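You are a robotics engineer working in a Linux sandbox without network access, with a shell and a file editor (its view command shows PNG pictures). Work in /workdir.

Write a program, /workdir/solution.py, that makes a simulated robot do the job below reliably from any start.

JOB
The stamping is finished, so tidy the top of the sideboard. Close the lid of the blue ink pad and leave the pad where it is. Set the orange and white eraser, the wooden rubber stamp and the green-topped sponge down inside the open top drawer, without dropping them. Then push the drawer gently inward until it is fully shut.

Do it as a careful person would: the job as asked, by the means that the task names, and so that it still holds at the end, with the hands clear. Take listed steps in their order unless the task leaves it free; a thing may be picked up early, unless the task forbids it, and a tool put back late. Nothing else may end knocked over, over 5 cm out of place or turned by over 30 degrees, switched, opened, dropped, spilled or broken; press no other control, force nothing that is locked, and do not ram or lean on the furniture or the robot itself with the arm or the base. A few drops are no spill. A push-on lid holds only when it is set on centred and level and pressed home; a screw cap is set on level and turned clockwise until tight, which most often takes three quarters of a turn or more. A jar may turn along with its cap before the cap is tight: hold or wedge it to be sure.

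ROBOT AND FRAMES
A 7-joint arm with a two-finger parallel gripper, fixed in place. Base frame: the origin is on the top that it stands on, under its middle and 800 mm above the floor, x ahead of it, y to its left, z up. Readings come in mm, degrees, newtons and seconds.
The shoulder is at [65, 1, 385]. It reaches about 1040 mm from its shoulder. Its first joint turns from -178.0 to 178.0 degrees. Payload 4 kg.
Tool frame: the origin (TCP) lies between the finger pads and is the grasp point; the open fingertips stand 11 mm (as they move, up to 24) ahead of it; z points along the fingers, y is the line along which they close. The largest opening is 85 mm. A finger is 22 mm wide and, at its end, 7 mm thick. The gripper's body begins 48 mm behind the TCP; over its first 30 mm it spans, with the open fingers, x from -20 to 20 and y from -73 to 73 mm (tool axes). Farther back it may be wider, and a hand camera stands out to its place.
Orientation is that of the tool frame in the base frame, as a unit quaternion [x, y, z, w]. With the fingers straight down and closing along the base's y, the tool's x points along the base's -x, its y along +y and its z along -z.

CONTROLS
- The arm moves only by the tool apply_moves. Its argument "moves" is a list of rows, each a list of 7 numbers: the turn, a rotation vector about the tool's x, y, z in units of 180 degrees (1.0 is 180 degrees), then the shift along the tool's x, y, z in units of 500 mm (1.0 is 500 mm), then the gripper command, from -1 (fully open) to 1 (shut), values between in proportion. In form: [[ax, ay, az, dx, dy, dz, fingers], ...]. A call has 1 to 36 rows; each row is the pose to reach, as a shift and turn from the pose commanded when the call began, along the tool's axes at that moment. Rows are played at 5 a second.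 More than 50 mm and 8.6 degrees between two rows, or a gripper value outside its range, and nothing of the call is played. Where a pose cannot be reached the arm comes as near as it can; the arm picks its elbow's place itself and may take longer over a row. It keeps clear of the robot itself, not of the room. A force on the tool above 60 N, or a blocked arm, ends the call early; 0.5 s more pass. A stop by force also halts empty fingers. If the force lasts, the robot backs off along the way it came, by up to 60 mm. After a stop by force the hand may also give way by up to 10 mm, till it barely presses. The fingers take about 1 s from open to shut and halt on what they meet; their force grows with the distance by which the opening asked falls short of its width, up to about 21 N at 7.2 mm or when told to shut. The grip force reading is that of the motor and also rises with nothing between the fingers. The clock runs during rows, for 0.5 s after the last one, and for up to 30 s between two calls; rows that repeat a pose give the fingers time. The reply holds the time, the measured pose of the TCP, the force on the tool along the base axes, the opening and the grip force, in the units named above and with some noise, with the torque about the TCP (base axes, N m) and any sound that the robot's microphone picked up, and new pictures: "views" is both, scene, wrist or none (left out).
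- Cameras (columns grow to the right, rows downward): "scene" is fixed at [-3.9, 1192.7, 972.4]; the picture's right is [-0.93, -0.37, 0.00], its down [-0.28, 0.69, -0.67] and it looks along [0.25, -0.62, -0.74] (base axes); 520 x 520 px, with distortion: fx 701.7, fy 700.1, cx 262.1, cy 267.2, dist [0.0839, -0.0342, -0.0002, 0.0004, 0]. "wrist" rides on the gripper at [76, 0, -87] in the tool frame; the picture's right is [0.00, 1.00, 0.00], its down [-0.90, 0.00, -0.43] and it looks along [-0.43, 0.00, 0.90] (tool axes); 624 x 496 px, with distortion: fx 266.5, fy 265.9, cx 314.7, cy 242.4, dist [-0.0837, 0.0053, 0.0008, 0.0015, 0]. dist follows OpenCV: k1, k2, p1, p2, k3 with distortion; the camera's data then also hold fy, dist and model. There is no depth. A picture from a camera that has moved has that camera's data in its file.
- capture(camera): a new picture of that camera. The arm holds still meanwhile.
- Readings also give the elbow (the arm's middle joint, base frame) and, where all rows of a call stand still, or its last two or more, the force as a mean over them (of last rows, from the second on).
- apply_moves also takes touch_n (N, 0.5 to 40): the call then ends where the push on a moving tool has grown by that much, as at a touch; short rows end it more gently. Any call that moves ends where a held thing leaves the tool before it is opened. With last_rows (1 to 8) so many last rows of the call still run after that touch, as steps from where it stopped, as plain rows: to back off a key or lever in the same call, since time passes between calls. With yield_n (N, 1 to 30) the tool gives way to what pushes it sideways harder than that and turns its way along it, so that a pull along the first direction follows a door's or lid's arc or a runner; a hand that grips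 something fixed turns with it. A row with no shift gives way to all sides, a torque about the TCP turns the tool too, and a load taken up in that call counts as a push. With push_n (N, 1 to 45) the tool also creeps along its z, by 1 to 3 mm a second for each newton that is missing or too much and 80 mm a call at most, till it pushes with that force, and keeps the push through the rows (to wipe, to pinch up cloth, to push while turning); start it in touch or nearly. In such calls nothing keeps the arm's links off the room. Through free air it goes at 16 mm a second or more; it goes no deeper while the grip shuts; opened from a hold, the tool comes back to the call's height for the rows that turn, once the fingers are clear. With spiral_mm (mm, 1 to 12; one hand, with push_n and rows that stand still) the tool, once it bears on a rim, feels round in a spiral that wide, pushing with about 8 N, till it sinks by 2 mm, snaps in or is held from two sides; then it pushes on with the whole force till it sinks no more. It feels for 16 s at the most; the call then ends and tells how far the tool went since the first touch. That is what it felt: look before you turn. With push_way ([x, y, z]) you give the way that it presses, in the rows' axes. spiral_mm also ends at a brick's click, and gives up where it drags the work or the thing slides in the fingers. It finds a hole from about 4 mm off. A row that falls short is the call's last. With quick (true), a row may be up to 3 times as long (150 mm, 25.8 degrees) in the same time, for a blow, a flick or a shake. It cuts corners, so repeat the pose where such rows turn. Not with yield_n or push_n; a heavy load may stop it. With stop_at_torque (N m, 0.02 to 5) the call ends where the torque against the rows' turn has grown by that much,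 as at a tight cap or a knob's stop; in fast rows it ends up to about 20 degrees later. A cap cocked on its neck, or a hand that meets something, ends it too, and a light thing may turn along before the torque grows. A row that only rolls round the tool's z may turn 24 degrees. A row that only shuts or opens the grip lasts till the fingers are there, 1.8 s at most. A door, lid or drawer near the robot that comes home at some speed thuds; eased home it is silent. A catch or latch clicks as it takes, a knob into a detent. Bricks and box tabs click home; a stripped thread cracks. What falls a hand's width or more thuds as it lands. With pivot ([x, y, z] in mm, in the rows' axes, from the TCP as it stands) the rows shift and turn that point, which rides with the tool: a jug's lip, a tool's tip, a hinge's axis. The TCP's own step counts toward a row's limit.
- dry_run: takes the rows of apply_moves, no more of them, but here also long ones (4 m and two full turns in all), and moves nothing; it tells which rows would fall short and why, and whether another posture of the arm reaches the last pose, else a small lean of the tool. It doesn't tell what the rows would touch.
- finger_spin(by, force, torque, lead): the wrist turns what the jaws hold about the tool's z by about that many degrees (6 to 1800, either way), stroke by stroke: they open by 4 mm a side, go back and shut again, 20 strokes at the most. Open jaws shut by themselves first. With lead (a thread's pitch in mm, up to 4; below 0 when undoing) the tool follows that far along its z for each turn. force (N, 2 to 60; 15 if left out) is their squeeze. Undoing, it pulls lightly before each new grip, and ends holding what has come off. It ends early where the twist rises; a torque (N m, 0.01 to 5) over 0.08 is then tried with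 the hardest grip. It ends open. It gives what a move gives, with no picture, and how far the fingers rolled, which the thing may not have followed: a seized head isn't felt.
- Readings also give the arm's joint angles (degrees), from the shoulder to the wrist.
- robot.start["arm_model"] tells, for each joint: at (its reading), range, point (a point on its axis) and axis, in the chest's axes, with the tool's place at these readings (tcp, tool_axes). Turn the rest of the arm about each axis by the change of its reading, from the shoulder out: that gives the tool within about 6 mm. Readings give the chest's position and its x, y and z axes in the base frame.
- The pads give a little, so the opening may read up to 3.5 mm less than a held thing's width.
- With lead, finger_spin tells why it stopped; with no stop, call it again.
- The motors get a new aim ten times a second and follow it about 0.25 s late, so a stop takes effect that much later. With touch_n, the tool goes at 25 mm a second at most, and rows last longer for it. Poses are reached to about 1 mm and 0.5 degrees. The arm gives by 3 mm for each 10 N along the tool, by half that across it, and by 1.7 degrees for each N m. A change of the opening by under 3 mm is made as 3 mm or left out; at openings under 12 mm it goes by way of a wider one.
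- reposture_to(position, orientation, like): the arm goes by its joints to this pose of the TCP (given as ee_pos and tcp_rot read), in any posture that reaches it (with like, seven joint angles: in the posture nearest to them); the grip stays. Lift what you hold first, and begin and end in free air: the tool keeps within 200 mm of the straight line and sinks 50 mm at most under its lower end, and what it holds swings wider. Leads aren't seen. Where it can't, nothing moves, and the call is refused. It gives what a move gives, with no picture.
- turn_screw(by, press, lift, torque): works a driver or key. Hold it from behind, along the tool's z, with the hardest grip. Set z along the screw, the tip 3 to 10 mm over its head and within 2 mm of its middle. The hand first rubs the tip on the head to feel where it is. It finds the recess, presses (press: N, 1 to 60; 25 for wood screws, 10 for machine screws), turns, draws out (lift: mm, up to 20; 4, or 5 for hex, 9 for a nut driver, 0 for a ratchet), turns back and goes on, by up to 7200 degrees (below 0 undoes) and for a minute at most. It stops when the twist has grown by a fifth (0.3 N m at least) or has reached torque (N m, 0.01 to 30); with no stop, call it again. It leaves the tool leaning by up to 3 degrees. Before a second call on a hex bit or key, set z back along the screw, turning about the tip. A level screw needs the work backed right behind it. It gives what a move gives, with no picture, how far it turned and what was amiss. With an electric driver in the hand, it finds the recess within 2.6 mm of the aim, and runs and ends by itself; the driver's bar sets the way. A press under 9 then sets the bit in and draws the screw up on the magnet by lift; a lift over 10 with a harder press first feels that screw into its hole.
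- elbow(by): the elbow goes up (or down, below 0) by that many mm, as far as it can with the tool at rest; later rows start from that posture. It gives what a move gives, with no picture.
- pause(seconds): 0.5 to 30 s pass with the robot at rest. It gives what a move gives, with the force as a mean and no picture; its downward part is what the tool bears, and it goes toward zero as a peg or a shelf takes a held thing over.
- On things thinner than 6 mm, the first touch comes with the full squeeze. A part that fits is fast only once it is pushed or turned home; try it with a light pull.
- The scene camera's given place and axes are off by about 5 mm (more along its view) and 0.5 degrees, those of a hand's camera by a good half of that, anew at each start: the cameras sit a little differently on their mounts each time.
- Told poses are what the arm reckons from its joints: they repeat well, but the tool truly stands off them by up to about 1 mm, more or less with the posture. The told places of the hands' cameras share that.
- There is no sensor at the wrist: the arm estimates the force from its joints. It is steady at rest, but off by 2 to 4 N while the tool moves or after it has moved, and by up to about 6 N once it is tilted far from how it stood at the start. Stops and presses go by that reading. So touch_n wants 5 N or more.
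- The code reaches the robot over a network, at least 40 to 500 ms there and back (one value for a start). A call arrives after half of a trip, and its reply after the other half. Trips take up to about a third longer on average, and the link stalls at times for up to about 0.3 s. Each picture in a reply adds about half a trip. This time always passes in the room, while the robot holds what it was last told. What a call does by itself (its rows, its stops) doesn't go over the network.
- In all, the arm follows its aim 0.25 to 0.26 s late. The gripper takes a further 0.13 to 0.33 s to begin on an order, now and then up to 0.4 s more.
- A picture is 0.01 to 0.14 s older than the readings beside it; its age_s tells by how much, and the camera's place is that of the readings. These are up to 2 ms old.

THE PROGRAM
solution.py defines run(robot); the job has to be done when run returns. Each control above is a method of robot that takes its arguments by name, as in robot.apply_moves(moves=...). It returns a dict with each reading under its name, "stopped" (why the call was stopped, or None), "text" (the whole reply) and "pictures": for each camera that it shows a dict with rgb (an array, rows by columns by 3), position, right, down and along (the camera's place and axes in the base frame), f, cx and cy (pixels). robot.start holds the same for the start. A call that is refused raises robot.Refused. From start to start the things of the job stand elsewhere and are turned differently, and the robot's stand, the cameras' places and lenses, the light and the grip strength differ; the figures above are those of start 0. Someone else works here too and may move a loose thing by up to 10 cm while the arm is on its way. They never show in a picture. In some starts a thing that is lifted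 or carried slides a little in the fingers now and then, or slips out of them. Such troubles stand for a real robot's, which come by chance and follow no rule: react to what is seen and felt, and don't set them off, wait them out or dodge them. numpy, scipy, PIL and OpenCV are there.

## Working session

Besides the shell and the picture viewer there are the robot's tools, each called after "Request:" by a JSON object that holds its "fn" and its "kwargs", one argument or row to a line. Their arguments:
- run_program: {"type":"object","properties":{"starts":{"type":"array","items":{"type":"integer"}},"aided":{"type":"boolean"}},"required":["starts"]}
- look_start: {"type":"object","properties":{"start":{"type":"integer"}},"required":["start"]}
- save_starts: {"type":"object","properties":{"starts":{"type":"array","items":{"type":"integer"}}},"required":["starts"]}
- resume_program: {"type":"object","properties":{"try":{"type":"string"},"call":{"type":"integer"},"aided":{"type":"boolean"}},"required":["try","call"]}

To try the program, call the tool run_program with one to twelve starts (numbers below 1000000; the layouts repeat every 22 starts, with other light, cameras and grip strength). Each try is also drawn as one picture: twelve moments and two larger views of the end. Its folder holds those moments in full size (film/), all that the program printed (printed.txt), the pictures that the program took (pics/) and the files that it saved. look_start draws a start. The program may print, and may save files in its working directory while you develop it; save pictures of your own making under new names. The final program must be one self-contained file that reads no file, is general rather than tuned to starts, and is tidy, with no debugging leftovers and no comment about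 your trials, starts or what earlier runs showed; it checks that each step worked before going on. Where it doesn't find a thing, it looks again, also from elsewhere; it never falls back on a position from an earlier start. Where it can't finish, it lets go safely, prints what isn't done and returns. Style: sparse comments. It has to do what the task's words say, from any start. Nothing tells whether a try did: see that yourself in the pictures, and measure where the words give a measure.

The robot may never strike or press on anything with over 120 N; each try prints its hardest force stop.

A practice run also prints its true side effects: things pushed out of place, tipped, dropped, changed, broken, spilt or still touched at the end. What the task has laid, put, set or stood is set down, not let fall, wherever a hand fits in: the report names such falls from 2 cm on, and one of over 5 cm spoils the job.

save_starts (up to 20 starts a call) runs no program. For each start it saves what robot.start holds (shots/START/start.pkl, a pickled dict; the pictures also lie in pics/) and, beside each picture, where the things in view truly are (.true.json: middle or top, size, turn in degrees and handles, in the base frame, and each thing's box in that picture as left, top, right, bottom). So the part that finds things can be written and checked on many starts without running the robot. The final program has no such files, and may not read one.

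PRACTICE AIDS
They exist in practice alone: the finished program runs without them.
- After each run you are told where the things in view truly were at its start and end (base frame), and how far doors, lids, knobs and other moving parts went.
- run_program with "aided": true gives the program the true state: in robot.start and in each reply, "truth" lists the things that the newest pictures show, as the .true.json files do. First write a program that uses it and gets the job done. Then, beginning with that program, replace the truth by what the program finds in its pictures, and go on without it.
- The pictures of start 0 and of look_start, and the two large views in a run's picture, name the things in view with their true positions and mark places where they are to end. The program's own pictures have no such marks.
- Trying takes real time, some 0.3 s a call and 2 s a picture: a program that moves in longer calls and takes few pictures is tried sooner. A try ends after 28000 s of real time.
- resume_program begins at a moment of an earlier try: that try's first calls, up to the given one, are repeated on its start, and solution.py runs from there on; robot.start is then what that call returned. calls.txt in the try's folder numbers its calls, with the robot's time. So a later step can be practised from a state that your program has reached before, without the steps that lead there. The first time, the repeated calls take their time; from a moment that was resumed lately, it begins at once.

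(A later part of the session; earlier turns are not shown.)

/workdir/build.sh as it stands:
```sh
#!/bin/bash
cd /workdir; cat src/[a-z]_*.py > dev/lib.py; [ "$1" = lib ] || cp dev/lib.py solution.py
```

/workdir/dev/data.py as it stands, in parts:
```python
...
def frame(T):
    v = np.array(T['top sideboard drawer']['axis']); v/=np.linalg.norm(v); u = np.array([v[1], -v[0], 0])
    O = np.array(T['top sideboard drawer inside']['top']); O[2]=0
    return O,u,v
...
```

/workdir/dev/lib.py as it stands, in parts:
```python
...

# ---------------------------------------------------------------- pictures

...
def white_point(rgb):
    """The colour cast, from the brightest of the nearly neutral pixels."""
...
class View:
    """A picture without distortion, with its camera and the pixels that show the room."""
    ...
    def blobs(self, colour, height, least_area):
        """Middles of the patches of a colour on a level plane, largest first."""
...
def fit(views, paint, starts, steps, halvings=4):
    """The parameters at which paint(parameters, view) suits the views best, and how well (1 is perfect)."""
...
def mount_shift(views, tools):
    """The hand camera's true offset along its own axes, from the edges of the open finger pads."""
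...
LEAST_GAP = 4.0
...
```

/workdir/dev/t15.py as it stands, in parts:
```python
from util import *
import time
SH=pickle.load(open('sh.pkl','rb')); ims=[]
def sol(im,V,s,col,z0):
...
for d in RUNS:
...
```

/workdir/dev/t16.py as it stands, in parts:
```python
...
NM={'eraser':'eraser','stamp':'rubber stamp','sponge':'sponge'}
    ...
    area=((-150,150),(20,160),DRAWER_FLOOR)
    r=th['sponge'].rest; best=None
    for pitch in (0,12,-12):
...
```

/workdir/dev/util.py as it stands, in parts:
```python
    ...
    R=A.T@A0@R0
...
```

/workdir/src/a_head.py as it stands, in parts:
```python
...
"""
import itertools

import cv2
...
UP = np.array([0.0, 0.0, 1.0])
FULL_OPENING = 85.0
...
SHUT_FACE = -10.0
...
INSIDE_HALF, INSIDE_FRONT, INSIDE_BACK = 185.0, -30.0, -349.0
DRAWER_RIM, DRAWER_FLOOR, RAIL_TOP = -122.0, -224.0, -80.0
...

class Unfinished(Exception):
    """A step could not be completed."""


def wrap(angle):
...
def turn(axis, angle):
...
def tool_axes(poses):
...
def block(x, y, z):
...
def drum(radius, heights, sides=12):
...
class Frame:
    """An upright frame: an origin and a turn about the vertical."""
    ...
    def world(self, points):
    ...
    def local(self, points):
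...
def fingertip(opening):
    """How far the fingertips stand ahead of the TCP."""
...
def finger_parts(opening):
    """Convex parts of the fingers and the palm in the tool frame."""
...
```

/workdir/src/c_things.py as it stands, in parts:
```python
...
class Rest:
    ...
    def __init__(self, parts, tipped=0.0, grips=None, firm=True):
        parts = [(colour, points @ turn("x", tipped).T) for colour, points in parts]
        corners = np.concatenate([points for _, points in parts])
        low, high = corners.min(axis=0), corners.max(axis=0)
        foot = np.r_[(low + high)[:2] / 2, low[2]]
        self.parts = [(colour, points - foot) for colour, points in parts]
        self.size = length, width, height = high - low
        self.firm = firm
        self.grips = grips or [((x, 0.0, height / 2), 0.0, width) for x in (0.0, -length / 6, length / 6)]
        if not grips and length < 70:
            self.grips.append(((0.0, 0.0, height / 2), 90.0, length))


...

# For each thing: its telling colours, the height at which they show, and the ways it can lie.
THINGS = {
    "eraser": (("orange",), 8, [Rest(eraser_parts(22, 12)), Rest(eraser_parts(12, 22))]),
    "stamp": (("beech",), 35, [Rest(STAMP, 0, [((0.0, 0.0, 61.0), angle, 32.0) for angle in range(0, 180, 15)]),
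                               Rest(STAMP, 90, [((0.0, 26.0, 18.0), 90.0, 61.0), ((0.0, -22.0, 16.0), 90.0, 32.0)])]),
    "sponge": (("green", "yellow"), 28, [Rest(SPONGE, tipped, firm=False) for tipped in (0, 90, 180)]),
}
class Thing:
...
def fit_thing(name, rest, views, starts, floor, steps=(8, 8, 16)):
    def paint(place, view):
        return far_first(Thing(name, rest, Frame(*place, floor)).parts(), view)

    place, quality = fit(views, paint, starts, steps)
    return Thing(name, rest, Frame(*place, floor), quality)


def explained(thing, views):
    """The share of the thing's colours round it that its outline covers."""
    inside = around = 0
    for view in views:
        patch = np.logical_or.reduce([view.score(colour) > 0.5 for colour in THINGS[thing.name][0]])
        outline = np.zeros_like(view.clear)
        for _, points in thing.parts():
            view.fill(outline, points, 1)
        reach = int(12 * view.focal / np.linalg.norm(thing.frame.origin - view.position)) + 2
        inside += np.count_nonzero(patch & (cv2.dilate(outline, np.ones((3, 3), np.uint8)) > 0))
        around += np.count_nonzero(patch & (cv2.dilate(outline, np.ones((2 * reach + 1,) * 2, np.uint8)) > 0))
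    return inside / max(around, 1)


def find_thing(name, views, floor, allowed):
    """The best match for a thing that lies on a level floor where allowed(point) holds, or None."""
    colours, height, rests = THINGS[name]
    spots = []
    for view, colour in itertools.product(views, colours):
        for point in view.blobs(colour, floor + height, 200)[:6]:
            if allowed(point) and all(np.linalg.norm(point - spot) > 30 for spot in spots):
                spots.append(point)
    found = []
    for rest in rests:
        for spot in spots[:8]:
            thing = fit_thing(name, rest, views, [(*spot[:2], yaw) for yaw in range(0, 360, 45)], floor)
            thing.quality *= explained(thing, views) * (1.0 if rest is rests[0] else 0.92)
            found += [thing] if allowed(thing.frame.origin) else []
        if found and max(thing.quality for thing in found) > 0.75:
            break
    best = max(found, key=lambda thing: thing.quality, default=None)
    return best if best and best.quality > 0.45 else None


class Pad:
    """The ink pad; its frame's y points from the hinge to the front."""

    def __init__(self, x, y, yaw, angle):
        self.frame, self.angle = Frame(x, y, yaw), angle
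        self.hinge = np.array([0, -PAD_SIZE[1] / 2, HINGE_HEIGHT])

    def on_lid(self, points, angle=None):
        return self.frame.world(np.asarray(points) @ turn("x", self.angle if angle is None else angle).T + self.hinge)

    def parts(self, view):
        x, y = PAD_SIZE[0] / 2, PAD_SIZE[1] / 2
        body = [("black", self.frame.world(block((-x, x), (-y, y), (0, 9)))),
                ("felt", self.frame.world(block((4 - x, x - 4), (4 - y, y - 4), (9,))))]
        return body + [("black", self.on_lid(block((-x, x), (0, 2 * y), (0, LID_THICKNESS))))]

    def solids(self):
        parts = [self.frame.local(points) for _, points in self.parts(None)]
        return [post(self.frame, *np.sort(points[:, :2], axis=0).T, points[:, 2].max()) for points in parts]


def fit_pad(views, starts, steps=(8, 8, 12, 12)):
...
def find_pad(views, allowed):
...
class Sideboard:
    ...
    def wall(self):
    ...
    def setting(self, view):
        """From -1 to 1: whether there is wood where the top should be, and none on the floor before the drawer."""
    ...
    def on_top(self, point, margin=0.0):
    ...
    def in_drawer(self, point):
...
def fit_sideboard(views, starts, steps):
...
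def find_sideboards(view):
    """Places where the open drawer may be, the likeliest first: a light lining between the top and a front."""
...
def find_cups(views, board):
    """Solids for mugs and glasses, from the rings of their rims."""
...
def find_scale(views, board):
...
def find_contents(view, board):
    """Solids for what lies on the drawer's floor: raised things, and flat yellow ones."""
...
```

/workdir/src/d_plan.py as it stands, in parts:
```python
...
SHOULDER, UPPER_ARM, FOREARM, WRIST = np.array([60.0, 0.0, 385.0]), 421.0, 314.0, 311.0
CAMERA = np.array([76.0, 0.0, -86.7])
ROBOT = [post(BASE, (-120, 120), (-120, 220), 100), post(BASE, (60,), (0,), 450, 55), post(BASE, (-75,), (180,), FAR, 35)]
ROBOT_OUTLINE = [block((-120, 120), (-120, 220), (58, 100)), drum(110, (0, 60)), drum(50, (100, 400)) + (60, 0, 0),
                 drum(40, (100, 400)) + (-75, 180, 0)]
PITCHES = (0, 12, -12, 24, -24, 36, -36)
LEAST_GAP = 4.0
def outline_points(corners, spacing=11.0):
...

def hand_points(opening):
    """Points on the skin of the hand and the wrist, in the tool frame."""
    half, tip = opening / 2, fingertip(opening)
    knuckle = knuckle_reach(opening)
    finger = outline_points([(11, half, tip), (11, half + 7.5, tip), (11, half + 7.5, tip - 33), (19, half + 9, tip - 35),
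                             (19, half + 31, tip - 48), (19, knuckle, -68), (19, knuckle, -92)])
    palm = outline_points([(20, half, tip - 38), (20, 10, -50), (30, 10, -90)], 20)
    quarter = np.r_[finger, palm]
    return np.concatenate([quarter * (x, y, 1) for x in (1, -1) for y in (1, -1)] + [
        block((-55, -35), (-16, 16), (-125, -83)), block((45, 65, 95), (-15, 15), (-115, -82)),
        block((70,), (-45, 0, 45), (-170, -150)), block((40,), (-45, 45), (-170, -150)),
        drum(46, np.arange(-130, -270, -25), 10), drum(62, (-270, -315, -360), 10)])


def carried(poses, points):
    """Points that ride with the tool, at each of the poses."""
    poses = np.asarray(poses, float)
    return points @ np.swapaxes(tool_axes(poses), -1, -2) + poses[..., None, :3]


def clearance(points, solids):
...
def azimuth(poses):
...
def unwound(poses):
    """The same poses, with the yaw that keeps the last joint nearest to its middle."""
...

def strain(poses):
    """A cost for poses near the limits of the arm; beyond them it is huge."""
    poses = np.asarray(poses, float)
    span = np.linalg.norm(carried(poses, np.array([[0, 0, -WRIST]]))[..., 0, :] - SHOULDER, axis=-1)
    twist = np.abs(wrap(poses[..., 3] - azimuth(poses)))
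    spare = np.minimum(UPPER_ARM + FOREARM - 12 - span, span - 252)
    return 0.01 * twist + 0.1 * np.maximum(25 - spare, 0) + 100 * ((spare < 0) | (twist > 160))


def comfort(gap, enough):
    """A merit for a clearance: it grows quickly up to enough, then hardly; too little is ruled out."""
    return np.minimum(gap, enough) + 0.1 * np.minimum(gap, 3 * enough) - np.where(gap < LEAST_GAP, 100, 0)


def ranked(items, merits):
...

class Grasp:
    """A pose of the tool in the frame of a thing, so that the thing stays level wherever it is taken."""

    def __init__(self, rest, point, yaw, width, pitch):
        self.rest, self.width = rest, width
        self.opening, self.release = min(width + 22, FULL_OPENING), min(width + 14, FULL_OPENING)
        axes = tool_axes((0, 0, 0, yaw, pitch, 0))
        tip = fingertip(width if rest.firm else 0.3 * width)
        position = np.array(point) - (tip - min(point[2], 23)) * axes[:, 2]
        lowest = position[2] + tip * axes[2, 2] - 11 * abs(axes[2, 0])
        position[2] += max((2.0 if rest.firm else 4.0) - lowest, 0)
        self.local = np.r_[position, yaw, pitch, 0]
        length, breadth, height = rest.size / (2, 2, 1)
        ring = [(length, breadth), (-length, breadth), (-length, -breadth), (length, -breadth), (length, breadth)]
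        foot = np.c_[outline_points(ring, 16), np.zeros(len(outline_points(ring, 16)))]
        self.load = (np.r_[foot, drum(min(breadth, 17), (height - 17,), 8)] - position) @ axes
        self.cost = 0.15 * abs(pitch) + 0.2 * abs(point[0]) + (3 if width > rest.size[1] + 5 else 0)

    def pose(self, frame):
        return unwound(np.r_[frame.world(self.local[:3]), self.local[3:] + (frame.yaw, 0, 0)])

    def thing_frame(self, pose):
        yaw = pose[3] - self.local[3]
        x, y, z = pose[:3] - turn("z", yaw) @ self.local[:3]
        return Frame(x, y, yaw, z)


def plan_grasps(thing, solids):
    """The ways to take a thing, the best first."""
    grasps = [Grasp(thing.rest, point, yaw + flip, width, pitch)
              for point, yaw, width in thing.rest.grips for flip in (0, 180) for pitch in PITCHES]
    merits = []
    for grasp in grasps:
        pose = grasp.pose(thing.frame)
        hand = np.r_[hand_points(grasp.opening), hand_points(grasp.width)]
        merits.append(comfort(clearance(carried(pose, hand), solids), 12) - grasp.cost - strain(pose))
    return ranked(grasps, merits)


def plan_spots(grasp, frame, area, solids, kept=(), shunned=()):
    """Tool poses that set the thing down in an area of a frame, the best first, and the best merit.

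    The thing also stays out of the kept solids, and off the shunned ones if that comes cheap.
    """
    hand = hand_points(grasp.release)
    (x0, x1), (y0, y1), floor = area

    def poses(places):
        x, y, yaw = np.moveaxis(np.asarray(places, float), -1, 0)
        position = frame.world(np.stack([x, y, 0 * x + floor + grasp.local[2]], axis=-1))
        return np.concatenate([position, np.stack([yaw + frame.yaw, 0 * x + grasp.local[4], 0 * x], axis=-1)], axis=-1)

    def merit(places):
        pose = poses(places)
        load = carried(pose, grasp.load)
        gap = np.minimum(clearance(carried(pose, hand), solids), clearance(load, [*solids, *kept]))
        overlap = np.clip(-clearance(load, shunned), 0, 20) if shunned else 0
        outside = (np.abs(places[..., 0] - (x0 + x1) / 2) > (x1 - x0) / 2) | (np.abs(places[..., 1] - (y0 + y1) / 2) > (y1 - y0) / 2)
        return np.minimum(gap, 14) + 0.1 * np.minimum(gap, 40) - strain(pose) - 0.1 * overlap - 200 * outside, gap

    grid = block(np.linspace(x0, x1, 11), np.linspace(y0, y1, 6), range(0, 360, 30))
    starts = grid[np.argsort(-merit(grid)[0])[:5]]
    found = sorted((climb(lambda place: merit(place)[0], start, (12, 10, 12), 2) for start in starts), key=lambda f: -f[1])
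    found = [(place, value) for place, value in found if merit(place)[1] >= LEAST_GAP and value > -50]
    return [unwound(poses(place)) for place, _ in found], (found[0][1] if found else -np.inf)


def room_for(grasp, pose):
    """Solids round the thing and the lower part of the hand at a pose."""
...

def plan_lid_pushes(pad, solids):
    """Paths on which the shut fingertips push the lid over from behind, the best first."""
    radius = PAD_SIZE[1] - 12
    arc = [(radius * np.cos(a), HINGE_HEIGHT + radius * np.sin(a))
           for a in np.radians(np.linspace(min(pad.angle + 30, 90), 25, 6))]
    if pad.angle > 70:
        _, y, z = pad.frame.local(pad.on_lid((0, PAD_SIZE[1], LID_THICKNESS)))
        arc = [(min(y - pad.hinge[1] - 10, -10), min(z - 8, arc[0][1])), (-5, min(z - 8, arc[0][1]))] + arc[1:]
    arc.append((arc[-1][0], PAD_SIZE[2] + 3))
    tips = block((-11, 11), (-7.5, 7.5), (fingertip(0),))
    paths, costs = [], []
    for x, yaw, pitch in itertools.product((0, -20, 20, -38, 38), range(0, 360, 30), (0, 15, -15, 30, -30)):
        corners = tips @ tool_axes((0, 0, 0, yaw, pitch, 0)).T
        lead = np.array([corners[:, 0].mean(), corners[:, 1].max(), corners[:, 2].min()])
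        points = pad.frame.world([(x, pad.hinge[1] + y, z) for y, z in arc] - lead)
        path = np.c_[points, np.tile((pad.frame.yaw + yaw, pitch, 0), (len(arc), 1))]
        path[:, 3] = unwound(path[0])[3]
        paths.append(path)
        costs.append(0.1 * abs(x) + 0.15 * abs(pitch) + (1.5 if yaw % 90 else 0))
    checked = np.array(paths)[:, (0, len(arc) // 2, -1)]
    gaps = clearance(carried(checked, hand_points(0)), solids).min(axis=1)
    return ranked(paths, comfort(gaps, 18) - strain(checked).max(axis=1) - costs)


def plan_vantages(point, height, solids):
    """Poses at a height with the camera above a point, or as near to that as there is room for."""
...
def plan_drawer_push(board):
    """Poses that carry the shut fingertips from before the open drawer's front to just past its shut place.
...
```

View /workdir/view/a.png

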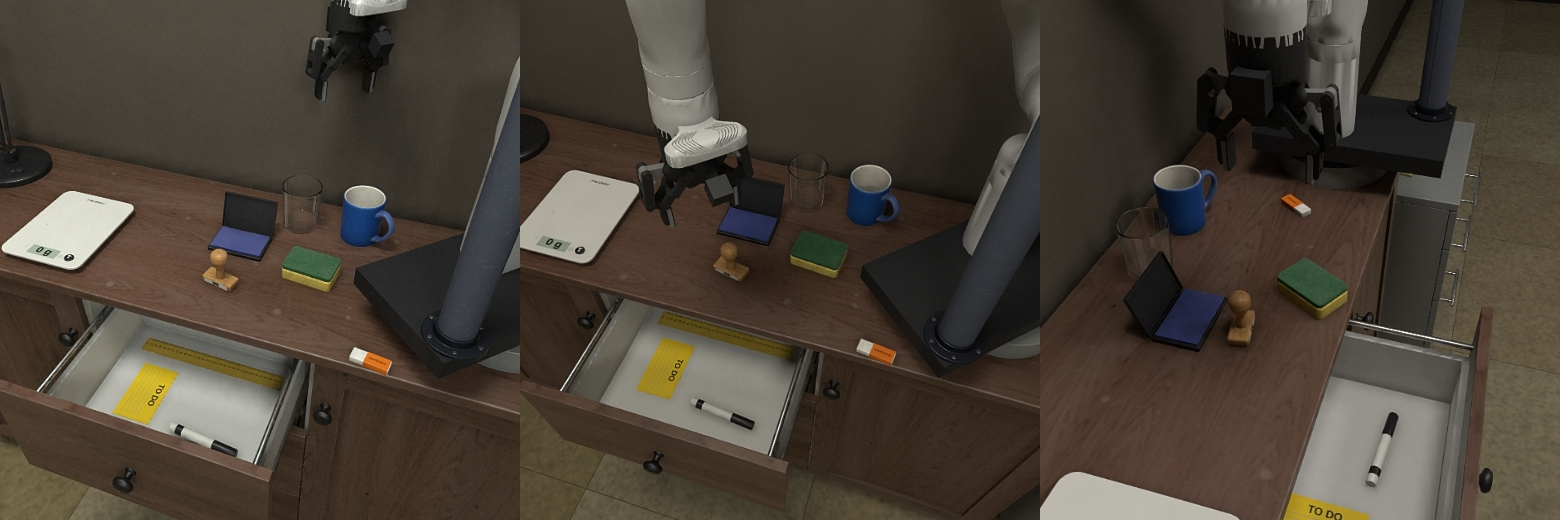

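```bash
cd /workdir
python - <<'E'
s=open('src/a_head.py').read()
s=s.replace("import itertools\n","import functools\nimport itertools\n")
open('src/a_head.py','w').write(s)

s=open('src/c_things.py').read()
s=s.replace("for x in (0.0, -length / 6, length / 6)]","for x in length * np.array([0, -0.15, 0.15, -0.29, 0.29])]")
s=s.replace('''    for view, colour in itertools.product(views, colours):
        for point in view.blobs(colour, floor + height, 200)[:6]:''','''    for view in views:
        for point in view.blobs(colours[0], floor + height, 100)[:6]:''')
s=s.replace('''    place, quality = fit(views, paint, starts, steps)
    return Thing(name, rest, Frame(*place, floor), quality)
''','''    place, quality = fit(views, paint, starts, steps)
    thing = Thing(name, rest, Frame(*place, floor))
    thing.quality = quality * explained(thing, views)
    return thing
''')
s=s.replace("thing.quality *= explained(thing, views) * (1.0 if rest is rests[0] else 0.92)","thing.quality *= 1.0 if rest is rests[0] else 0.9")
s=s.replace("best.quality > 0.45 else None","best.quality > SEEN else None").replace("# For each thing: its telling","SEEN = 0.4\n\n# For each thing: its telling")
s=s.replace('''class Pad:''','''def follow(thing, views):
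    """The thing fitted anew from where it was, or None if it is not there."""
    x, y, floor = thing.frame.origin
    seen = fit_thing(thing.name, thing.rest, views, [(x, y, thing.frame.yaw)], floor, (4, 4, 8))
    near = np.linalg.norm(seen.frame.origin - thing.frame.origin) < 14 and abs(seen.frame.yaw - thing.frame.yaw) < 20
    return seen if near and seen.quality > SEEN else None


class Pad:''')
open('src/c_things.py','w').write(s)

s=open('src/d_plan.py').read()
s=s.replace("PITCHES = (0, 12, -12, 24, -24, 36, -36)","PITCHES = (0, 12, -12, 22, -22, 32, -32)")
s=s.replace("def hand_points(opening):","@functools.lru_cache(maxsize=None)\ndef hand_points(opening):")
a=s.index("class Grasp:"); b=s.index("def plan_spots")
s=s[:a]+'''class Grasp:
    """A pose of the tool in the frame of a thing, so that the thing stays level wherever it is taken.

    With a skew the fingers come at the thing a little askew and turn it as they shut.
    """

    def __init__(self, rest, point, yaw, width, pitch, skew=0):
        self.rest, self.point, self.width, self.skew = rest, np.array(point), width, skew
        self.opening = min(width + 22 + abs(skew) / 3, FULL_OPENING)
        self.release = min(width + 14, FULL_OPENING)
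        axes = tool_axes((0, 0, 0, yaw, pitch, 0))
        tip = fingertip(width if rest.firm else 0.3 * width)
        position = self.point - (tip - min(point[2], 23)) * axes[:, 2]
        lowest = position[2] + tip * axes[2, 2] - 11 * abs(axes[2, 0])
        position[2] += max((2.0 if rest.firm else 4.0) - lowest, 0)
        self.local = np.r_[position, yaw, pitch, 0]
        x, y, height = rest.size / (2, 2, 1)
        foot = outline_points([(x, y, 0), (-x, y, 0), (-x, -y, 0), (x, -y, 0), (x, y, 0)], 16)
        self.load = (np.r_[foot, drum(min(y, 17), (0.8 * height,), 8)] - position) @ axes
        self.cost = 0.15 * abs(pitch) + 0.25 * abs(point[0]) + 0.25 * abs(skew) + (4 if width > rest.size[1] + 5 else 0)

    def pickup(self, frame):
        turned = Frame(*frame.world(self.point)[:2], frame.yaw + self.skew, frame.origin[2])
        position = turned.world(self.local[:3] - self.point * (1, 1, 0))
        return unwound(np.r_[position, self.local[3:] + (turned.yaw, 0, 0)])

    def thing_frame(self, pose, floor):
        yaw = pose[3] - self.local[3]
        return Frame(*(pose[:3] - turn("z", yaw) @ self.local[:3])[:2], yaw, floor)


def plan_grasps(thing, solids):
    """The ways to take a thing with their merits, the best first."""
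    options = []
    for (point, yaw, width), flip, pitch in itertools.product(thing.rest.grips, (0, 180), PITCHES):
        for skew in (0, 20, -20) if width < 25 else (0,):
            grasp = Grasp(thing.rest, point, yaw + flip, width, pitch, skew)
            pose = grasp.pickup(thing.frame)
            gap = clearance(carried(pose, np.r_[hand_points(grasp.opening), hand_points(width)]), solids)
            effort = strain([raised(pose, by) for by in (0, 60, 120)]).max()
            options.append((grasp, comfort(gap, 14) - grasp.cost - effort))
    return ranked(options, [merit for _, merit in options])


'''+s[b:]
s=s.replace('''def carried(poses''','''def raised(pose, by):
    return pose + np.array([0, 0, by, 0, 0, 0])


def at_height(pose, height):
    return raised(pose, height - pose[2])


def between(poses, step, turn_step):
    """Evenly spaced poses from each of these to the next, without the first."""
    path = []
    for a, b in zip(poses, poses[1:]):
        count = max(np.linalg.norm(b[:3] - a[:3]) / step, np.linalg.norm(b[3:] - a[3:]) / turn_step, 1)
        path += list(np.linspace(a, b, int(np.ceil(count)) + 1)[1:])
    return np.array(path)


def carried(poses''')
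s=s.replace('''        outside = (np.abs(places[..., 0] - (x0 + x1) / 2) > (x1 - x0) / 2) | (np.abs(places[..., 1] - (y0 + y1) / 2) > (y1 - y0) / 2)
''','''        outside = np.any((places[..., :2] < (x0, y0)) | (places[..., :2] > (x1, y1)), axis=-1)
''')
s=s.replace('''def plan_lid_pushes''','''def plan_routes(start, goal, points, solids, lowest, hubs, allowed=None):
    """Ways up, across and down to a goal, the lowest first; the hand may stop at a hub to turn."""
    ends = [at_height(start, 400), at_height(goal, 400)]
    wanted = min(24.0, clearance(carried(ends, points), solids).min() - 2)
    for height in np.arange(max(start[2], goal[2], lowest), 380, 25):
        first, last = at_height(start, height), at_height(goal, height)
        ways = [[first, last]]
        for hub in sorted(hubs, key=lambda hub: np.linalg.norm(hub - first[:3]) + np.linalg.norm(hub - last[:3])):
            before, after = np.r_[hub[:2], first[2:]], np.r_[hub[:2], last[2:]]
            ways += [[first, before, last], [first, after, last], [first, before, after, last]]
        for way in ways:
            path = between(way, 25, 10)
            if reachable(path) and (allowed is None or all(map(allowed, path))):
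                if clearance(carried(path, points), solids).min() >= wanted:
                    yield way + [goal]


def plan_lid_pushes''')
a=s.index("def strain("); b=s.index("def comfort")
s=s[:a]+'''def limits(poses):
    """How much the arm's stretch has to spare, and how far the last joint is wound."""
    poses = np.asarray(poses, float)
    span = np.linalg.norm(carried(poses, np.array([[0, 0, -WRIST]]))[..., 0, :] - SHOULDER, axis=-1)
    return np.minimum(UPPER_ARM + FOREARM - 12 - span, span - 252), poses[..., 3] - azimuth(poses)


def reachable(path):
    spare, twist = limits(path)
    return spare.min() > -5 and np.abs(twist).max() < max(168, abs(twist[0]) + 3)


def strain(poses):
    """A cost for poses near the limits of the arm; beyond them it is huge."""
    spare, twist = limits(poses)
    twist = np.abs(wrap(twist))
    return 0.01 * twist + 0.1 * np.maximum(25 - spare, 0) + 100 * ((spare < 0) | (twist > 155))


'''+s[b:]
open('src/d_plan.py','w').write(s)
E
cat > src/e_arm.py <<'E'


# ---------------------------------------------------------------- the arm

class Arm:
    def __init__(self, robot):
        self.robot, self.asked = robot, FULL_OPENING
        self.read(robot.start)

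    def read(self, reply):
        self.axes = Rotation.from_quat(reply["tcp_rot"]).as_matrix()
        yaw, pitch, roll = Rotation.from_matrix(self.axes).as_euler("ZYX", degrees=True)
        self.pose = np.r_[reply["ee_pos"], yaw, -pitch, wrap(roll - 180)]
        wound = azimuth(self.pose) + reply["joint angles"][6]
        self.pose[3] = wound + wrap(yaw - wound)
        self.opening, self.elbow, self.heard = reply["opening"], np.array(reply["elbow"]), reply.get("heard")
        return reply["stopped"] if "stopped" in reply else None

    def rows(self, path):
        turns = Rotation.from_matrix(self.axes.T @ tool_axes(path)).as_rotvec() / np.pi
        shifts = (path[:, :3] - self.pose[:3]) @ self.axes / 500
        return np.c_[turns, shifts, np.full(len(path), 1 - 2 * self.asked / FULL_OPENING)].tolist()

    def can(self, poses):
        path = between([self.pose, *poses], 60, 20)
        path = path[np.unique(np.linspace(0, len(path) - 1, 36).round().astype(int))]
        return "fall short" not in self.robot.dry_run(moves=self.rows(path))["text"]

    def move(self, poses, step=35.0, touch=None, smooth=False):
        """Goes through the poses, resting at each unless smooth. Returns why it was stopped, or None."""
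        poses = [self.pose, *poses]
        path = between(poses if smooth else np.repeat(poses, 2, axis=0)[1:], step, 7)
        options = {"touch_n": touch} if touch else {}
        for first in range(0, len(path), 36):
            stopped = self.read(self.robot.apply_moves(moves=self.rows(path[first:first + 36]), **options))
            if stopped:
                return stopped
        return None

    def go(self, poses, step=35.0, touch=None, smooth=False):
        stopped = self.move(poses, step, touch, smooth)
        if stopped:
            raise Setback(stopped)
        if np.linalg.norm(self.pose[:3] - poses[-1][:3]) > 8:
            raise Setback("the arm fell short of its goal")

    def fingers(self, opening):
        self.asked = opening
        self.read(self.robot.apply_moves(moves=[[0] * 6 + [1 - 2 * opening / FULL_OPENING]] * 3))

    def wait(self, seconds):
        self.read(self.robot.pause(seconds=seconds))

    def raise_elbow(self):
        """Brings the elbow back over the line from shoulder to wrist, where it is far from the wall."""
        line = carried(self.pose, np.array([[0, 0, -WRIST]]))[0] - SHOULDER
        side = np.cross(UP, line)
        if abs((self.elbow - SHOULDER) @ side) > 45 * np.linalg.norm(side):
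            self.read(self.robot.elbow(by=200))
E
python - <<'E'
s=open('/workdir/src/a_head.py').read()
s=s.replace('''class Unfinished(Exception):
    """A step could not be completed."""
''','''class Setback(Exception):
    """A step did not go as planned."""
''')
open('/workdir/src/a_head.py','w').write(s)
E
cat > src/f_job.py <<'E'


# ---------------------------------------------------------------- the job

HOVER, CARRY_GAP = 150.0, 45.0
ATTEMPTS = 5


class Job:
    def __init__(self, robot):
        self.robot, self.arm = robot, Arm(robot)
        self.white, self.shift = white_point(robot.start["pictures"]["wrist"]["rgb"]), np.zeros(3)
        self.board = self.pad = self.held = None
        self.things, self.stowed = {}, {}
        self.cups, self.scale, self.contents, self.flat = [], [], [], []

    # ---- looking

    def shot(self):
        return self.robot.capture(camera="wrist")["pictures"]["wrist"], self.arm.pose, self.arm.opening

    def view(self, shot=None, zoom=1.0):
        picture, pose, opening = shot or self.shot()
        hidden = [carried(pose, part) for part in finger_parts(opening)] + ROBOT_OUTLINE
        return View(picture, self.white, self.shift, hidden, zoom)

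    def solids(self, without=None):
        loose = {**self.things, **self.stowed, "pad": self.pad}
        groups = [thing.solids() for name, thing in loose.items() if thing and name != without] + self.cups
        return [*ROBOT, self.board.wall(), *self.board.solids(), *self.scale, *self.contents, *itertools.chain(*groups)]

    def note(self, views):
        """Takes in what the views show of the top."""
        for name in THINGS:
            if name not in self.stowed and not (name in self.things and follow(self.things[name], views)):
                found = find_thing(name, views, 0, self.board.on_top)
                if found:
                    self.things[name] = found
        for cup in find_cups(views, self.board):
            if all(np.linalg.norm(cup[0].frame.origin - known[0].frame.origin) > 15 for known in self.cups):
                self.cups.append(cup)

    def look_over(self, point, height):
        self.arm.fingers(FULL_OPENING)
        self.travel(plan_vantages(point, height, self.solids())[:6])
        return self.view()

    def search(self, found):
        """Looks over the top from one place after another, until found(view) gives something."""
        base = self.board.frame.local((0, 0, 0))[0]
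        for ahead, y in itertools.product((400, 580, 260, 740), (-90, -310)):
            try:
                result = found(self.look_over(self.board.frame.world((base - np.sign(base) * ahead, y, 0)), 230))
            except Setback:
                continue
            if result:
                return result
        return None

    def away(self, x, y, z, pitch):
        """A pose over the sideboard with the camera facing away from the robot; x counts away from it too."""
        side = -np.sign(self.board.frame.local((0, 0, 0))[0])
        return unwound(np.r_[self.board.frame.world((side * x, y, z)), self.board.frame.yaw + 90 - 90 * side, pitch, 0])

    def drawer_candidates(self):
        scene = self.robot.start["pictures"]["scene"]
        yield from find_sideboards(View(scene, white_point(scene["rgb"]), zoom=0.5))[:3]
        home = at_height(self.arm.pose, 360)
        for twist in (120, 40, -40, -120):
            self.arm.go([at_height(self.arm.pose, 360), np.r_[home[:3], azimuth(home) + twist, 0, 0]])
            yield from find_sideboards(self.view(zoom=0.5))[:1]

    def find_drawer(self):
        """Goes over each place where the drawer seems to be, until the hand's camera confirms one."""
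        for self.board in self.drawer_candidates():
            try:
                self.travel([self.away(-60, 90, 230, 15)], 230)
            except Setback:
                continue
            shot = self.shot()
            self.white = white_point(shot[0]["rgb"])
            view, rough = self.view(shot, 0.7), self.board.frame
            starts = [(*rough.world((x, 0, 0))[:2], rough.yaw, 200) for x in (0, -60, 60)]
            self.board, quality = fit_sideboard([view], starts, (20, 20, 4, 20))
            if quality > 0.5 and self.board.setting(view) > 0.4 and self.board.on_top((0, 0, 0)):
                return shot
        raise Setback("the open drawer was not found")

    def survey(self):
        self.arm.fingers(FULL_OPENING)
        shots = [self.find_drawer()]
        base = -abs(self.board.frame.local((0, 0, 0))[0])
        for ahead, pitch in ((540, 15), (370, 0)):
            self.travel([self.away(base + ahead, -170, 300, pitch)])
            shots.append(self.shot())
        tools = [(picture["position"] - tool_axes(pose) @ CAMERA, tool_axes(pose)) for picture, pose, _ in shots]
        self.shift = mount_shift([self.view(shot) for shot in shots], tools)
        views = [self.view(shot) for shot in shots]
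        rough = self.board
        start = (*rough.frame.origin[:2], rough.frame.yaw, rough.face - SHUT_FACE)
        self.board, _ = fit_sideboard(views[:2], [start], (10, 6, 2, 8))
        self.contents, self.flat = find_contents(views[0], self.board)
        self.scale = find_scale(views, self.board)
        self.pad = find_pad(views, self.board.on_top)
        self.note(views)

    # ---- moving

    def travel(self, goals, lowest=HOVER):
        """Goes to the first of the goals that a clear way leads to."""
        points, allowed, step = hand_points(self.arm.asked), None, 40
        if self.held:
            points = np.r_[hand_points(self.held.width), self.held.load]
            allowed, step = self.over_furniture, 25
        hubs = self.board.frame.world(block((-200, -100, 0, 100), (-200, -70, 60), (0,)))
        for goal in goals:
            routes = plan_routes(self.arm.pose, goal, points, self.solids(), lowest, hubs, allowed)
            for route in itertools.islice(routes, 5):
                if self.arm.can(route):
                    self.arm.go(route, step)
                    if not self.held:
                        self.arm.raise_elbow()
                    return goal
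        raise Setback("no clear way was found")

    def over_furniture(self, pose):
        point = self.held.thing_frame(pose, 0).origin
        return self.board.on_top(point, 5) or self.board.in_drawer(point)

    def rise(self, height=HOVER):
        if self.arm.pose[2] < height - 5:
            self.arm.move([at_height(self.arm.pose, height)], 25)

    def feel_down(self, pose, early):
        """Goes down until it meets something at most early mm above the pose. Tells whether it did."""
        for _ in range(5):
            before = self.arm.pose[2]
            if not self.arm.move([raised(pose, -10)], 2.0, touch=5):
                return False
            self.check_hold()
            above = self.arm.pose[2] - pose[2]
            if above < 3 or before - self.arm.pose[2] < 2:
                return above < early
        return False

    # ---- the lid

    def look_at_pad(self):
        """Fits the pad anew from above its hinge, from where both sides of the lid show."""
        view = self.look_over(self.pad.frame.world(self.pad.hinge + (0, -25, 0)), 190)
        self.note([view])
        x, y, _ = self.pad.frame.origin
        pad, quality = fit_pad([view], [(x, y, self.pad.frame.yaw, angle) for angle in (2, 30, 70, 105)], (6, 6, 6, 10))
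        self.pad = pad if quality > 0.6 else find_pad([view], self.board.on_top)
        return view

    def close_lid(self):
        self.pad = self.pad or self.search(lambda view: find_pad([view], self.board.on_top))
        if not self.pad:
            raise Setback("the ink pad was not found")
        self.look_at_pad()
        if not self.pad:
            raise Setback("the ink pad is not where it was")
        paths = plan_lid_pushes(self.pad, self.solids("pad"))[:8]
        self.arm.fingers(0)
        above = [at_height(path[0], HOVER) for path in paths]
        chosen = self.travel(above)
        path = next(path for path, pose in zip(paths, above) if pose is chosen)
        self.arm.go([raised(path[0], 25)], 25)
        self.arm.go([path[0]], 5, touch=10)
        self.arm.go(list(path[1:-1]), 6, smooth=True)
        pressed = self.feel_down(path[-1], 3)
        print("lid", pressed, (self.arm.pose - path[-1]).round(1))
        self.rise()
        self.look_at_pad()
        print("pad", self.pad and round(self.pad.angle, 1))
        if not (pressed and self.pad and self.pad.angle < 12):
            raise Setback("the lid is not shut")
        self.pad.angle = 0

    # ---- the three things

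    def drawer_area(self):
        return (35 - INSIDE_HALF, INSIDE_HALF - 35), (20, self.board.face + INSIDE_FRONT - 20), DRAWER_FLOOR

    def drawer_solids(self):
        return [*self.board.solids(), *self.contents, *itertools.chain(*(thing.solids() for thing in self.stowed.values()))]

    def spots(self, grasp, kept):
        return plan_spots(grasp, self.board.frame, self.drawer_area(), self.drawer_solids(), kept, self.flat)

    def room_to_keep(self, name):
        """Room in the drawer for the things that come after this one, the last of them first."""
        names, rooms = list(THINGS), []
        for later in reversed(names[names.index(name) + 1:]):
            rest = THINGS[later][2][0]
            grasps = [Grasp(rest, *rest.grips[0], pitch) for pitch in (0, 12, -12)]
            options = [(*self.spots(grasp, list(itertools.chain(*rooms))), grasp) for grasp in grasps]
            poses, _, grasp = max(options, key=lambda option: option[1] - option[2].cost)
            rooms += [room_for(grasp, poses[0])] if poses else []
        return rooms

    def plan(self, thing):
        """Grasps that also let the thing be set down in the drawer, the best first, each with its spots there."""
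        grasps, rooms = plan_grasps(thing, self.solids(thing.name)), self.room_to_keep(thing.name)
        for count in range(len(rooms), -1, -1):
            kept, known, plans = list(itertools.chain(*rooms[:count])), {}, []
            for grasp, merit in grasps:
                key = tuple(grasp.local.round())
                if key not in known:
                    if len(known) >= (16 if plans else 40) or any(room > 11 for _, room in known.values()) and len(known) > 3:
                        break
                    known[key] = self.spots(grasp, kept)
                spots, room = known[key]
                plans += [(merit + room, grasp, spots)] if spots else []
            if plans:
                return [plan[1:] for plan in sorted(plans, key=lambda plan: -plan[0])]
        raise Setback(f"there is no room to take the {thing.name} and set it down")

    def locate(self, name):
        def found(view):
            self.note([view])
            return self.things.get(name)

        if not (self.things.get(name) or self.search(found)):
            raise Setback(f"the {name} was not found")
        return self.things[name]

    def approach(self, name):
        """Brings the open fingers just over the thing, looking on the way. Returns the grasp and its spots."""
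        doubted = False
        for _ in range(6):
            thing = self.locate(name)
            plans = self.plan(thing)[:6]
            above = [at_height(grasp.pickup(thing.frame), HOVER) for grasp, _ in plans]
            self.arm.fingers(FULL_OPENING)
            chosen = self.travel(above)
            grasp, spots = next(plan for plan, pose in zip(plans, above) if pose is chosen)
            view = self.view()
            thing = self.things[name] = follow(thing, [view])
            if not thing:
                del self.things[name]
            self.note([view])
            if not thing:
                print(name, "not there")
                continue
            pose = grasp.pickup(thing.frame)
            if clearance(carried(pose, hand_points(grasp.opening)), self.solids(name)[:-1]) < -50:
                continue
            self.arm.fingers(grasp.opening)
            self.arm.go([at_height(pose, HOVER), raised(pose, thing.rest.size[2] - grasp.point[2] + 45)], 25)
            near = follow(thing, [self.view()])
            print(name, "q", round(thing.quality, 2), near and (round(near.quality, 2), (near.frame.origin - thing.frame.origin).round(1)),
                  "pitch", grasp.local[4], "skew", grasp.skew, "w", grasp.width)
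            if near or doubted:
                self.things[name] = near or thing
                return grasp, spots
            doubted = True
            self.rise()
        raise Setback(f"the {name} could not be approached")

    def holding(self):
        width, firm = self.held.width, self.held.rest.firm
        return width - 9 < self.arm.opening < width + 5 if firm else 6 < self.arm.opening < width

    def check_hold(self):
        if self.held and not self.holding():
            raise Setback("the grip is empty")

    def take(self, name):
        grasp, spots = self.approach(name)
        pose = grasp.pickup(self.things[name].frame)
        self.arm.go([at_height(pose, self.arm.pose[2]), pose], 5, touch=10)
        self.arm.fingers(0)
        self.held, self.source, self.targets = grasp, pose, spots
        print(name, "grip", self.arm.opening)
        self.check_hold()
        del self.things[name]
        self.arm.go([raised(pose, CARRY_GAP)], 10)
        self.check_hold()

    def set_down(self, pose):
        self.arm.go([raised(pose, 35)], 18)
        self.check_hold()
        if not self.feel_down(pose, 25):
            raise Setback("it did not come to rest where the floor should be")
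        print("down", (self.arm.pose - pose).round(1), self.arm.opening)
        self.arm.fingers(self.held.release)
        self.held = None
        self.arm.move([raised(self.arm.pose, 40)], 8)
        self.rise(110)

    def put(self, name):
        height = self.held.local[2] + CARRY_GAP
        above = [at_height(pose, height) for pose in self.targets]
        chosen = self.travel(above, height)
        self.check_hold()
        pose = self.targets.pop(next(k for k, pose in enumerate(above) if pose is chosen))
        print(name, "to", self.board.frame.local(pose[:3]).round(), round(wrap(pose[3] - self.board.frame.yaw)))
        self.set_down(pose)

    def see_in_drawer(self, names):
        """Looks into the drawer and notes which of these things lie there."""
        for x, y in ((-30, 90), (-30, 190), (80, 60)):
            view = self.look_over(self.board.frame.world((x, y, 0)), 130)
            for name in names:
                found = name in self.stowed and follow(self.stowed[name], [view])
                found = found or find_thing(name, [view], DRAWER_FLOOR, self.board.in_drawer)
                if found:
                    self.stowed[name] = found
                    print(name, "in drawer", self.board.frame.local(found.frame.origin).round(), round(found.quality, 2))
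                    names = [other for other in names if other != name]
            if not names:
                return True
        return False

    def stow(self, name):
        if not self.held:
            self.take(name)
        self.put(name)
        if not self.see_in_drawer([name]):
            raise Setback(f"the {name} is not seen in the drawer")

    # ---- the drawer

    def shut_drawer(self):
        self.arm.fingers(0)
        paths = list(plan_drawer_push(self.board))
        above = [at_height(path[0], 90) for path in paths]
        chosen = self.travel(above, 90)
        path = next(path for path, pose in zip(paths, above) if pose is chosen)
        self.arm.go([path[0]], 20)
        self.arm.go(list(path[1:3]), 4, smooth=True)
        self.arm.go(list(path[3:-1]), 9, smooth=True)
        for _ in range(4):
            stopped = self.arm.move([path[-1]], 1.5, touch=12)
            face = self.board.frame.local(carried(self.arm.pose, np.array([[-11, 0, fingertip(0)]]))[0])[1]
            print("drawer", stopped, round(face, 1), self.arm.heard)
            if not stopped or face < SHUT_FACE + 5:
                break
        back = self.arm.pose + np.r_[self.board.frame.axes[:, 1] * 50, 0, 0, 0]
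        self.arm.move([back, at_height(back, 120)], 20)


def run(robot):
    job = Job(robot)
    job.survey()
    print("survey", job.board.frame.origin.round(), round(job.board.frame.yaw, 1), round(job.board.face), list(job.things), len(job.cups))
    job.close_lid()
    for name in THINGS:
        job.stow(name)
    job.shut_drawer()
E
./build.sh; cd dev; python - <<'E'
s=open('t16.py').read()
a=s.index("    r=th['sponge']"); b=s.index("    dp=next")
s=s[:a]+'''    J=Job.__new__(Job); J.board=b; J.pad=pad; J.things=th; J.stowed={}; J.cups=[cups]; J.scale=[fixed[4]]; J.contents=inside[-1:]; J.flat=card
    for n in NM:
        try: g,sp=J.plan(th[n])[0]
        except Setback: out+=f" | {n} NONE"; del th[n]; continue
        gp=g.pickup(th[n].frame); ps=sp[0]; S=J.solids(n); S=S[:4]+S[9:]
        gap=min(clearance(carried(ps,hand_points(g.release)),J.drawer_solids()),clearance(carried(ps,g.load),J.drawer_solids()))
        out+=f" | {n[:2]} w{g.width:.0f} p{gp[4]:.0f} k{g.skew} o{g.point[0]:.0f} g{clearance(carried(gp,hand_points(g.opening)),S):.0f} s{strain(gp):.0f}>{F.local(ps[:3])[:2].round()} y{wrap(ps[3]-yaw):.0f} g{gap:.0f}"
        J.stowed[n]=Thing(n,g.rest,g.thing_frame(ps,DRAWER_FLOOR)); del th[n]
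'''+s[b:]
open('t16.py','w').write(s)
E
python t16.py | cut -d'|' -f2-
```

```text
 eraser NONE | st w32 p0 k0 o0 g41 s0>[-33. 122.] y-96 g12 | sp w60 p0 k0 o0 g24 s1>[78. 88.] y39 g21 | push (0, -14) 3.7
 eraser NONE | st w32 p22 k0 o0 g36 s0>[-102.  127.] y132 g11 | sp w60 p0 k0 o0 g153 s0>[78. 88.] y39 g21 | push (0, -14) 4.0
 eraser NONE | st w32 p0 k0 o0 g101 s0>[-33. 122.] y-66 g12 | sp w60 p0 k0 o0 g58 s0>[78. 88.] y39 g21 | push (0, -22) 4.2
 eraser NONE | st w32 p0 k0 o0 g71 s0>[-33. 122.] y-66 g12 | sp w60 p0 k0 o0 g81 s0>[78. 88.] y39 g21 | push (0, -24) 3.6
 eraser NONE | st w32 p0 k0 o0 g48 s0>[-33. 122.] y-66 g12 | sp w60 p0 k0 o0 g72 s0>[78. 88.] y39 g21 | push (0, -32) 3.6
 eraser NONE | st w32 p0 k0 o0 g55 s1>[-27. 122.] y-96 g13 | sp w60 p0 k0 o0 g99 s1>[66. 71.] y57 g16 | push (-50, -14) 4.2
 eraser NONE | st w32 p0 k0 o0 g35 s0>[-27. 122.] y-96 g13 | sp w60 p0 k0 o0 g85 s0>[66. 71.] y57 g16 | push (-50, -14) 3.9
 eraser NONE | st w32 p0 k0 o0 g82 s0>[-33. 122.] y-96 g12 | sp w60 p0 k0 o0 g24 s1>[78. 88.] y39 g21 | push (0, -14) 3.9
 eraser NONE | st w32 p0 k0 o0 g43 s1>[-33. 122.] y-96 g12 | sp w60 p0 k0 o0 g54 s0>[78. 88.] y39 g21 | push (0, -14) 4.3
 eraser NONE | st w32 p0 k0 o0 g63 s0>[-33. 122.] y-66 g12 | sp w60 p0 k0 o0 g50 s1>[78. 88.] y39 g21 | push (0, -14) 4.0
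 eraser NONE | st w32 p0 k0 o0 g64 s1>[-33. 122.] y-96 g12 | sp w60 p0 k0 o0 g100 s0>[78. 88.] y39 g21 | push (0, -14) 4.0
 eraser NONE | st w32 p0 k0 o0 g61 s0>[-33. 122.] y-96 g12 | sp w60 p0 k0 o0 g92 s0>[78. 88.] y39 g21 | push (0, -14) 3.5
 eraser NONE | st w32 p0 k0 o0 g87 s0>[-33. 122.] y-96 g12 | sp w60 p0 k0 o0 g31 s0>[78. 88.] y39 g21 | push (0, -24) 3.6
 eraser NONE | st w32 p0 k0 o0 g38 s0>[-30. 122.] y-78 g12 | sp w60 p0 k0 o0 g34 s0>[78. 88.] y39 g21 | push (0, -36) 3.7
 eraser NONE | st w32 p0 k0 o0 g66 s1>[-33. 122.] y-96 g12 | sp w60 p0 k0 o0 g41 s0>[78. 88.] y39 g21 | push (0, -14) 4.4
 eraser NONE | st w32 p0 k0 o0 g66 s0>[-33. 122.] y-66 g12 | sp w60 p0 k0 o0 g104 s1>[78. 88.] y39 g21 | push (0, -28) 3.4
 eraser NONE | st w32 p0 k0 o0 g43 s0>[-33. 122.] y-66 g12 | sp w60 p0 k0 o0 g20 s1>[78. 88.] y39 g21 | push (0, -16) 3.4
 eraser NONE | st w32 p0 k0 o0 g88 s1>[-33. 122.] y-96 g12 | sp w60 p0 k0 o0 g124 s1>[78. 88.] y39 g21 | push (0, -24) 4.4
 eraser NONE | st w32 p0 k0 o0 g37 s1>[-33. 122.] y-96 g12 | sp w60 p0 k0 o0 g83 s0>[78. 88.] y39 g21 | push (0, -24) 3.4
 eraser NONE | st w32 p0 k0 o0 g33 s0>[-33. 122.] y-96 g12 | sp w60 p0 k0 o0 g17 s1>[78. 88.] y39 g21 | push (0, -24) 3.3
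 eraser NONE | st w32 p0 k0 o0 g57 s0>[-33. 122.] y-96 g12 | sp w60 p0 k0 o0 g100 s0>[78. 88.] y39 g21 | push (0, -22) 3.3
 eraser NONE | st w32 p0 k0 o0 g43 s1>[-33. 122.] y-66 g12 | sp w60 p0 k0 o0 g37 s1>[78. 88.] y39 g21 | push (0, -24) 3.2
```

```bash
cd /workdir; python - <<'E'
s=open('src/f_job.py').read()
a=s.index("    def solids(self, without=None):"); b=s.index("    def note(")
s=s[:a]+'''    def top_solids(self, without=None):
        loose = [thing for name, thing in {**self.things, "pad": self.pad}.items() if thing and name != without]
        return [*ROBOT, self.board.wall(), *self.scale, *itertools.chain(*self.cups, *(thing.solids() for thing in loose))]

    def drawer_solids(self):
        return [*self.board.solids(), *self.contents, *itertools.chain(*(thing.solids() for thing in self.stowed.values()))]

    def solids(self):
        return self.top_solids() + self.drawer_solids()

'''+s[b:]
a=s.index("    def drawer_solids(self):",s.index("def drawer_area")); b=s.index("    def spots(")
s=s[:a]+s[b:]
s=s.replace('self.solids("pad")','self.top_solids("pad")').replace("self.solids(thing.name)","self.top_solids(thing.name)")
s=s.replace("if clearance(carried(pose, hand_points(grasp.opening)), self.solids(name)[:-1]) < -50:","if clearance(carried(pose, hand_points(grasp.opening)), self.top_solids(name)) < LEAST_GAP / 2:")
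open('src/f_job.py','w').write(s)
E
./build.sh; cd dev; sed -i 's/S=J.solids(n); S=S\[:4\]+S\[9:\]/S=J.top_solids(n)/' t16.py; python t16.py | cut -d'|' -f2-3,5
```

```text
 er w22 p-12 k0 o0 g52 s1>[-66. 134.] y-90 g10 | st w32 p0 k0 o0 g46 s1>[-21. 130.] y-63 g6 | push (0, -14) 9.3
 er w22 p-12 k0 o0 g64 s1>[-66. 134.] y-90 g10 | st w32 p-22 k0 o0 g46 s1>[-96.  40.] y93 g18 | push (0, -14) 8.5
 er w62 p-32 k0 o0 g36 s0>[-150.   88.] y3 g15 | st w32 p0 k0 o0 g101 s0>[-33. 122.] y-66 g12 | push (0, -22) 5.2
 er w62 p-22 k0 o0 g44 s0>[-93. 148.] y-90 g16 | st w32 p0 k0 o0 g70 s0>[-24. 127.] y-93 g9 | push (0, -24) 7.6
 er w22 p-12 k0 o9 g13 s1>[-66. 144.] y-90 g10 | st w32 p0 k0 o0 g55 s0>[-117.  122.] y-48 g5 | push (0, -32) 9.9
 er w22 p-12 k0 o0 g57 s1>[-60. 135.] y-90 g11 | st w32 p0 k0 o0 g58 s0>[-15. 130.] y-63 g6 | push (-50, -14) 9.8
 er w22 p-12 k0 o0 g28 s1>[-60. 135.] y-90 g11 | st w32 p12 k0 o0 g35 s0>[150. 111.] y6 g9 | push (-50, -14) 9.9
 er w22 p-12 k0 o0 g83 s0>[-66. 134.] y-90 g10 | st w32 p0 k0 o0 g93 s0>[-21. 130.] y-63 g6 | push (0, -14) 9.6
 er w22 p-22 k0 o-9 g23 s0>[-132.   53.] y45 g10 | st w32 p0 k0 o0 g43 s1>[-33. 122.] y-96 g12 | push (0, -14) 6.2
 er w22 p-12 k0 o0 g17 s0>[-66. 134.] y-90 g10 | st w32 p0 k0 o0 g81 s0>[-21. 130.] y-63 g6 | push (0, -14) 7.4
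 er w22 p-12 k0 o0 g33 s1>[-66. 134.] y-90 g10 | st w32 p0 k0 o0 g57 s0>[-21. 130.] y-63 g6 | push (0, -14) 9.7
 er w22 p-12 k0 o0 g86 s1>[-66. 134.] y-90 g10 | st w32 p0 k0 o0 g49 s1>[-21. 130.] y-63 g6 | push (0, -14) 9.6
 er w22 p-12 k0 o0 g84 s0>[-69. 134.] y-93 g10 | st w32 p0 k0 o0 g63 s0>[-21. 130.] y-63 g6 | push (0, -24) 8.0
 er w62 p-12 k0 o0 g50 s1>[-102.   51.] y90 g14 | st w32 p0 k0 o0 g43 s1>[-33. 122.] y-96 g12 | push (0, -36) 6.6
 er w22 p32 k20 o18 g9 s1>[123. 130.] y36 g7 | st w32 p0 k0 o0 g66 s1>[-24. 122.] y-96 g13 | push (0, -14) 6.4
 er w62 p-12 k0 o0 g84 s0>[-93. 134.] y-90 g16 | st w32 p0 k0 o0 g66 s0>[-24. 124.] y-63 g8 | push (0, -28) 8.4
 er w62 p-32 k0 o0 g42 s0>[-150.   88.] y3 g15 | st w32 p0 k0 o0 g43 s0>[-33. 122.] y-66 g12 | push (0, -16) 5.1
 er w22 p-12 k0 o0 g20 s1>[-69. 134.] y-93 g10 | st w32 p0 k0 o0 g103 s0>[-21. 130.] y-63 g6 | push (0, -24) 9.8
 er w62 p-32 k0 o0 g22 s0>[-150.   88.] y3 g15 | st w32 p0 k0 o0 g37 s1>[-33. 122.] y-96 g12 | push (0, -24) 5.6
 er w22 p-12 k0 o0 g17 s1>[-69. 134.] y-93 g10 | st w32 p-12 k0 o0 g32 s0>[-105.   48.] y90 g11 | push (0, -24) 7.9
 er w22 p-12 k0 o0 g19 s0>[-66. 134.] y-90 g10 | st w32 p0 k0 o0 g83 s0>[-21. 130.] y-63 g6 | push (0, -22) 9.2
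 er w62 p-22 k0 o0 g39 s1>[-93. 148.] y-90 g16 | st w32 p0 k0 o0 g35 s0>[-24. 127.] y-93 g9 | push (0, -24) 7.5
```

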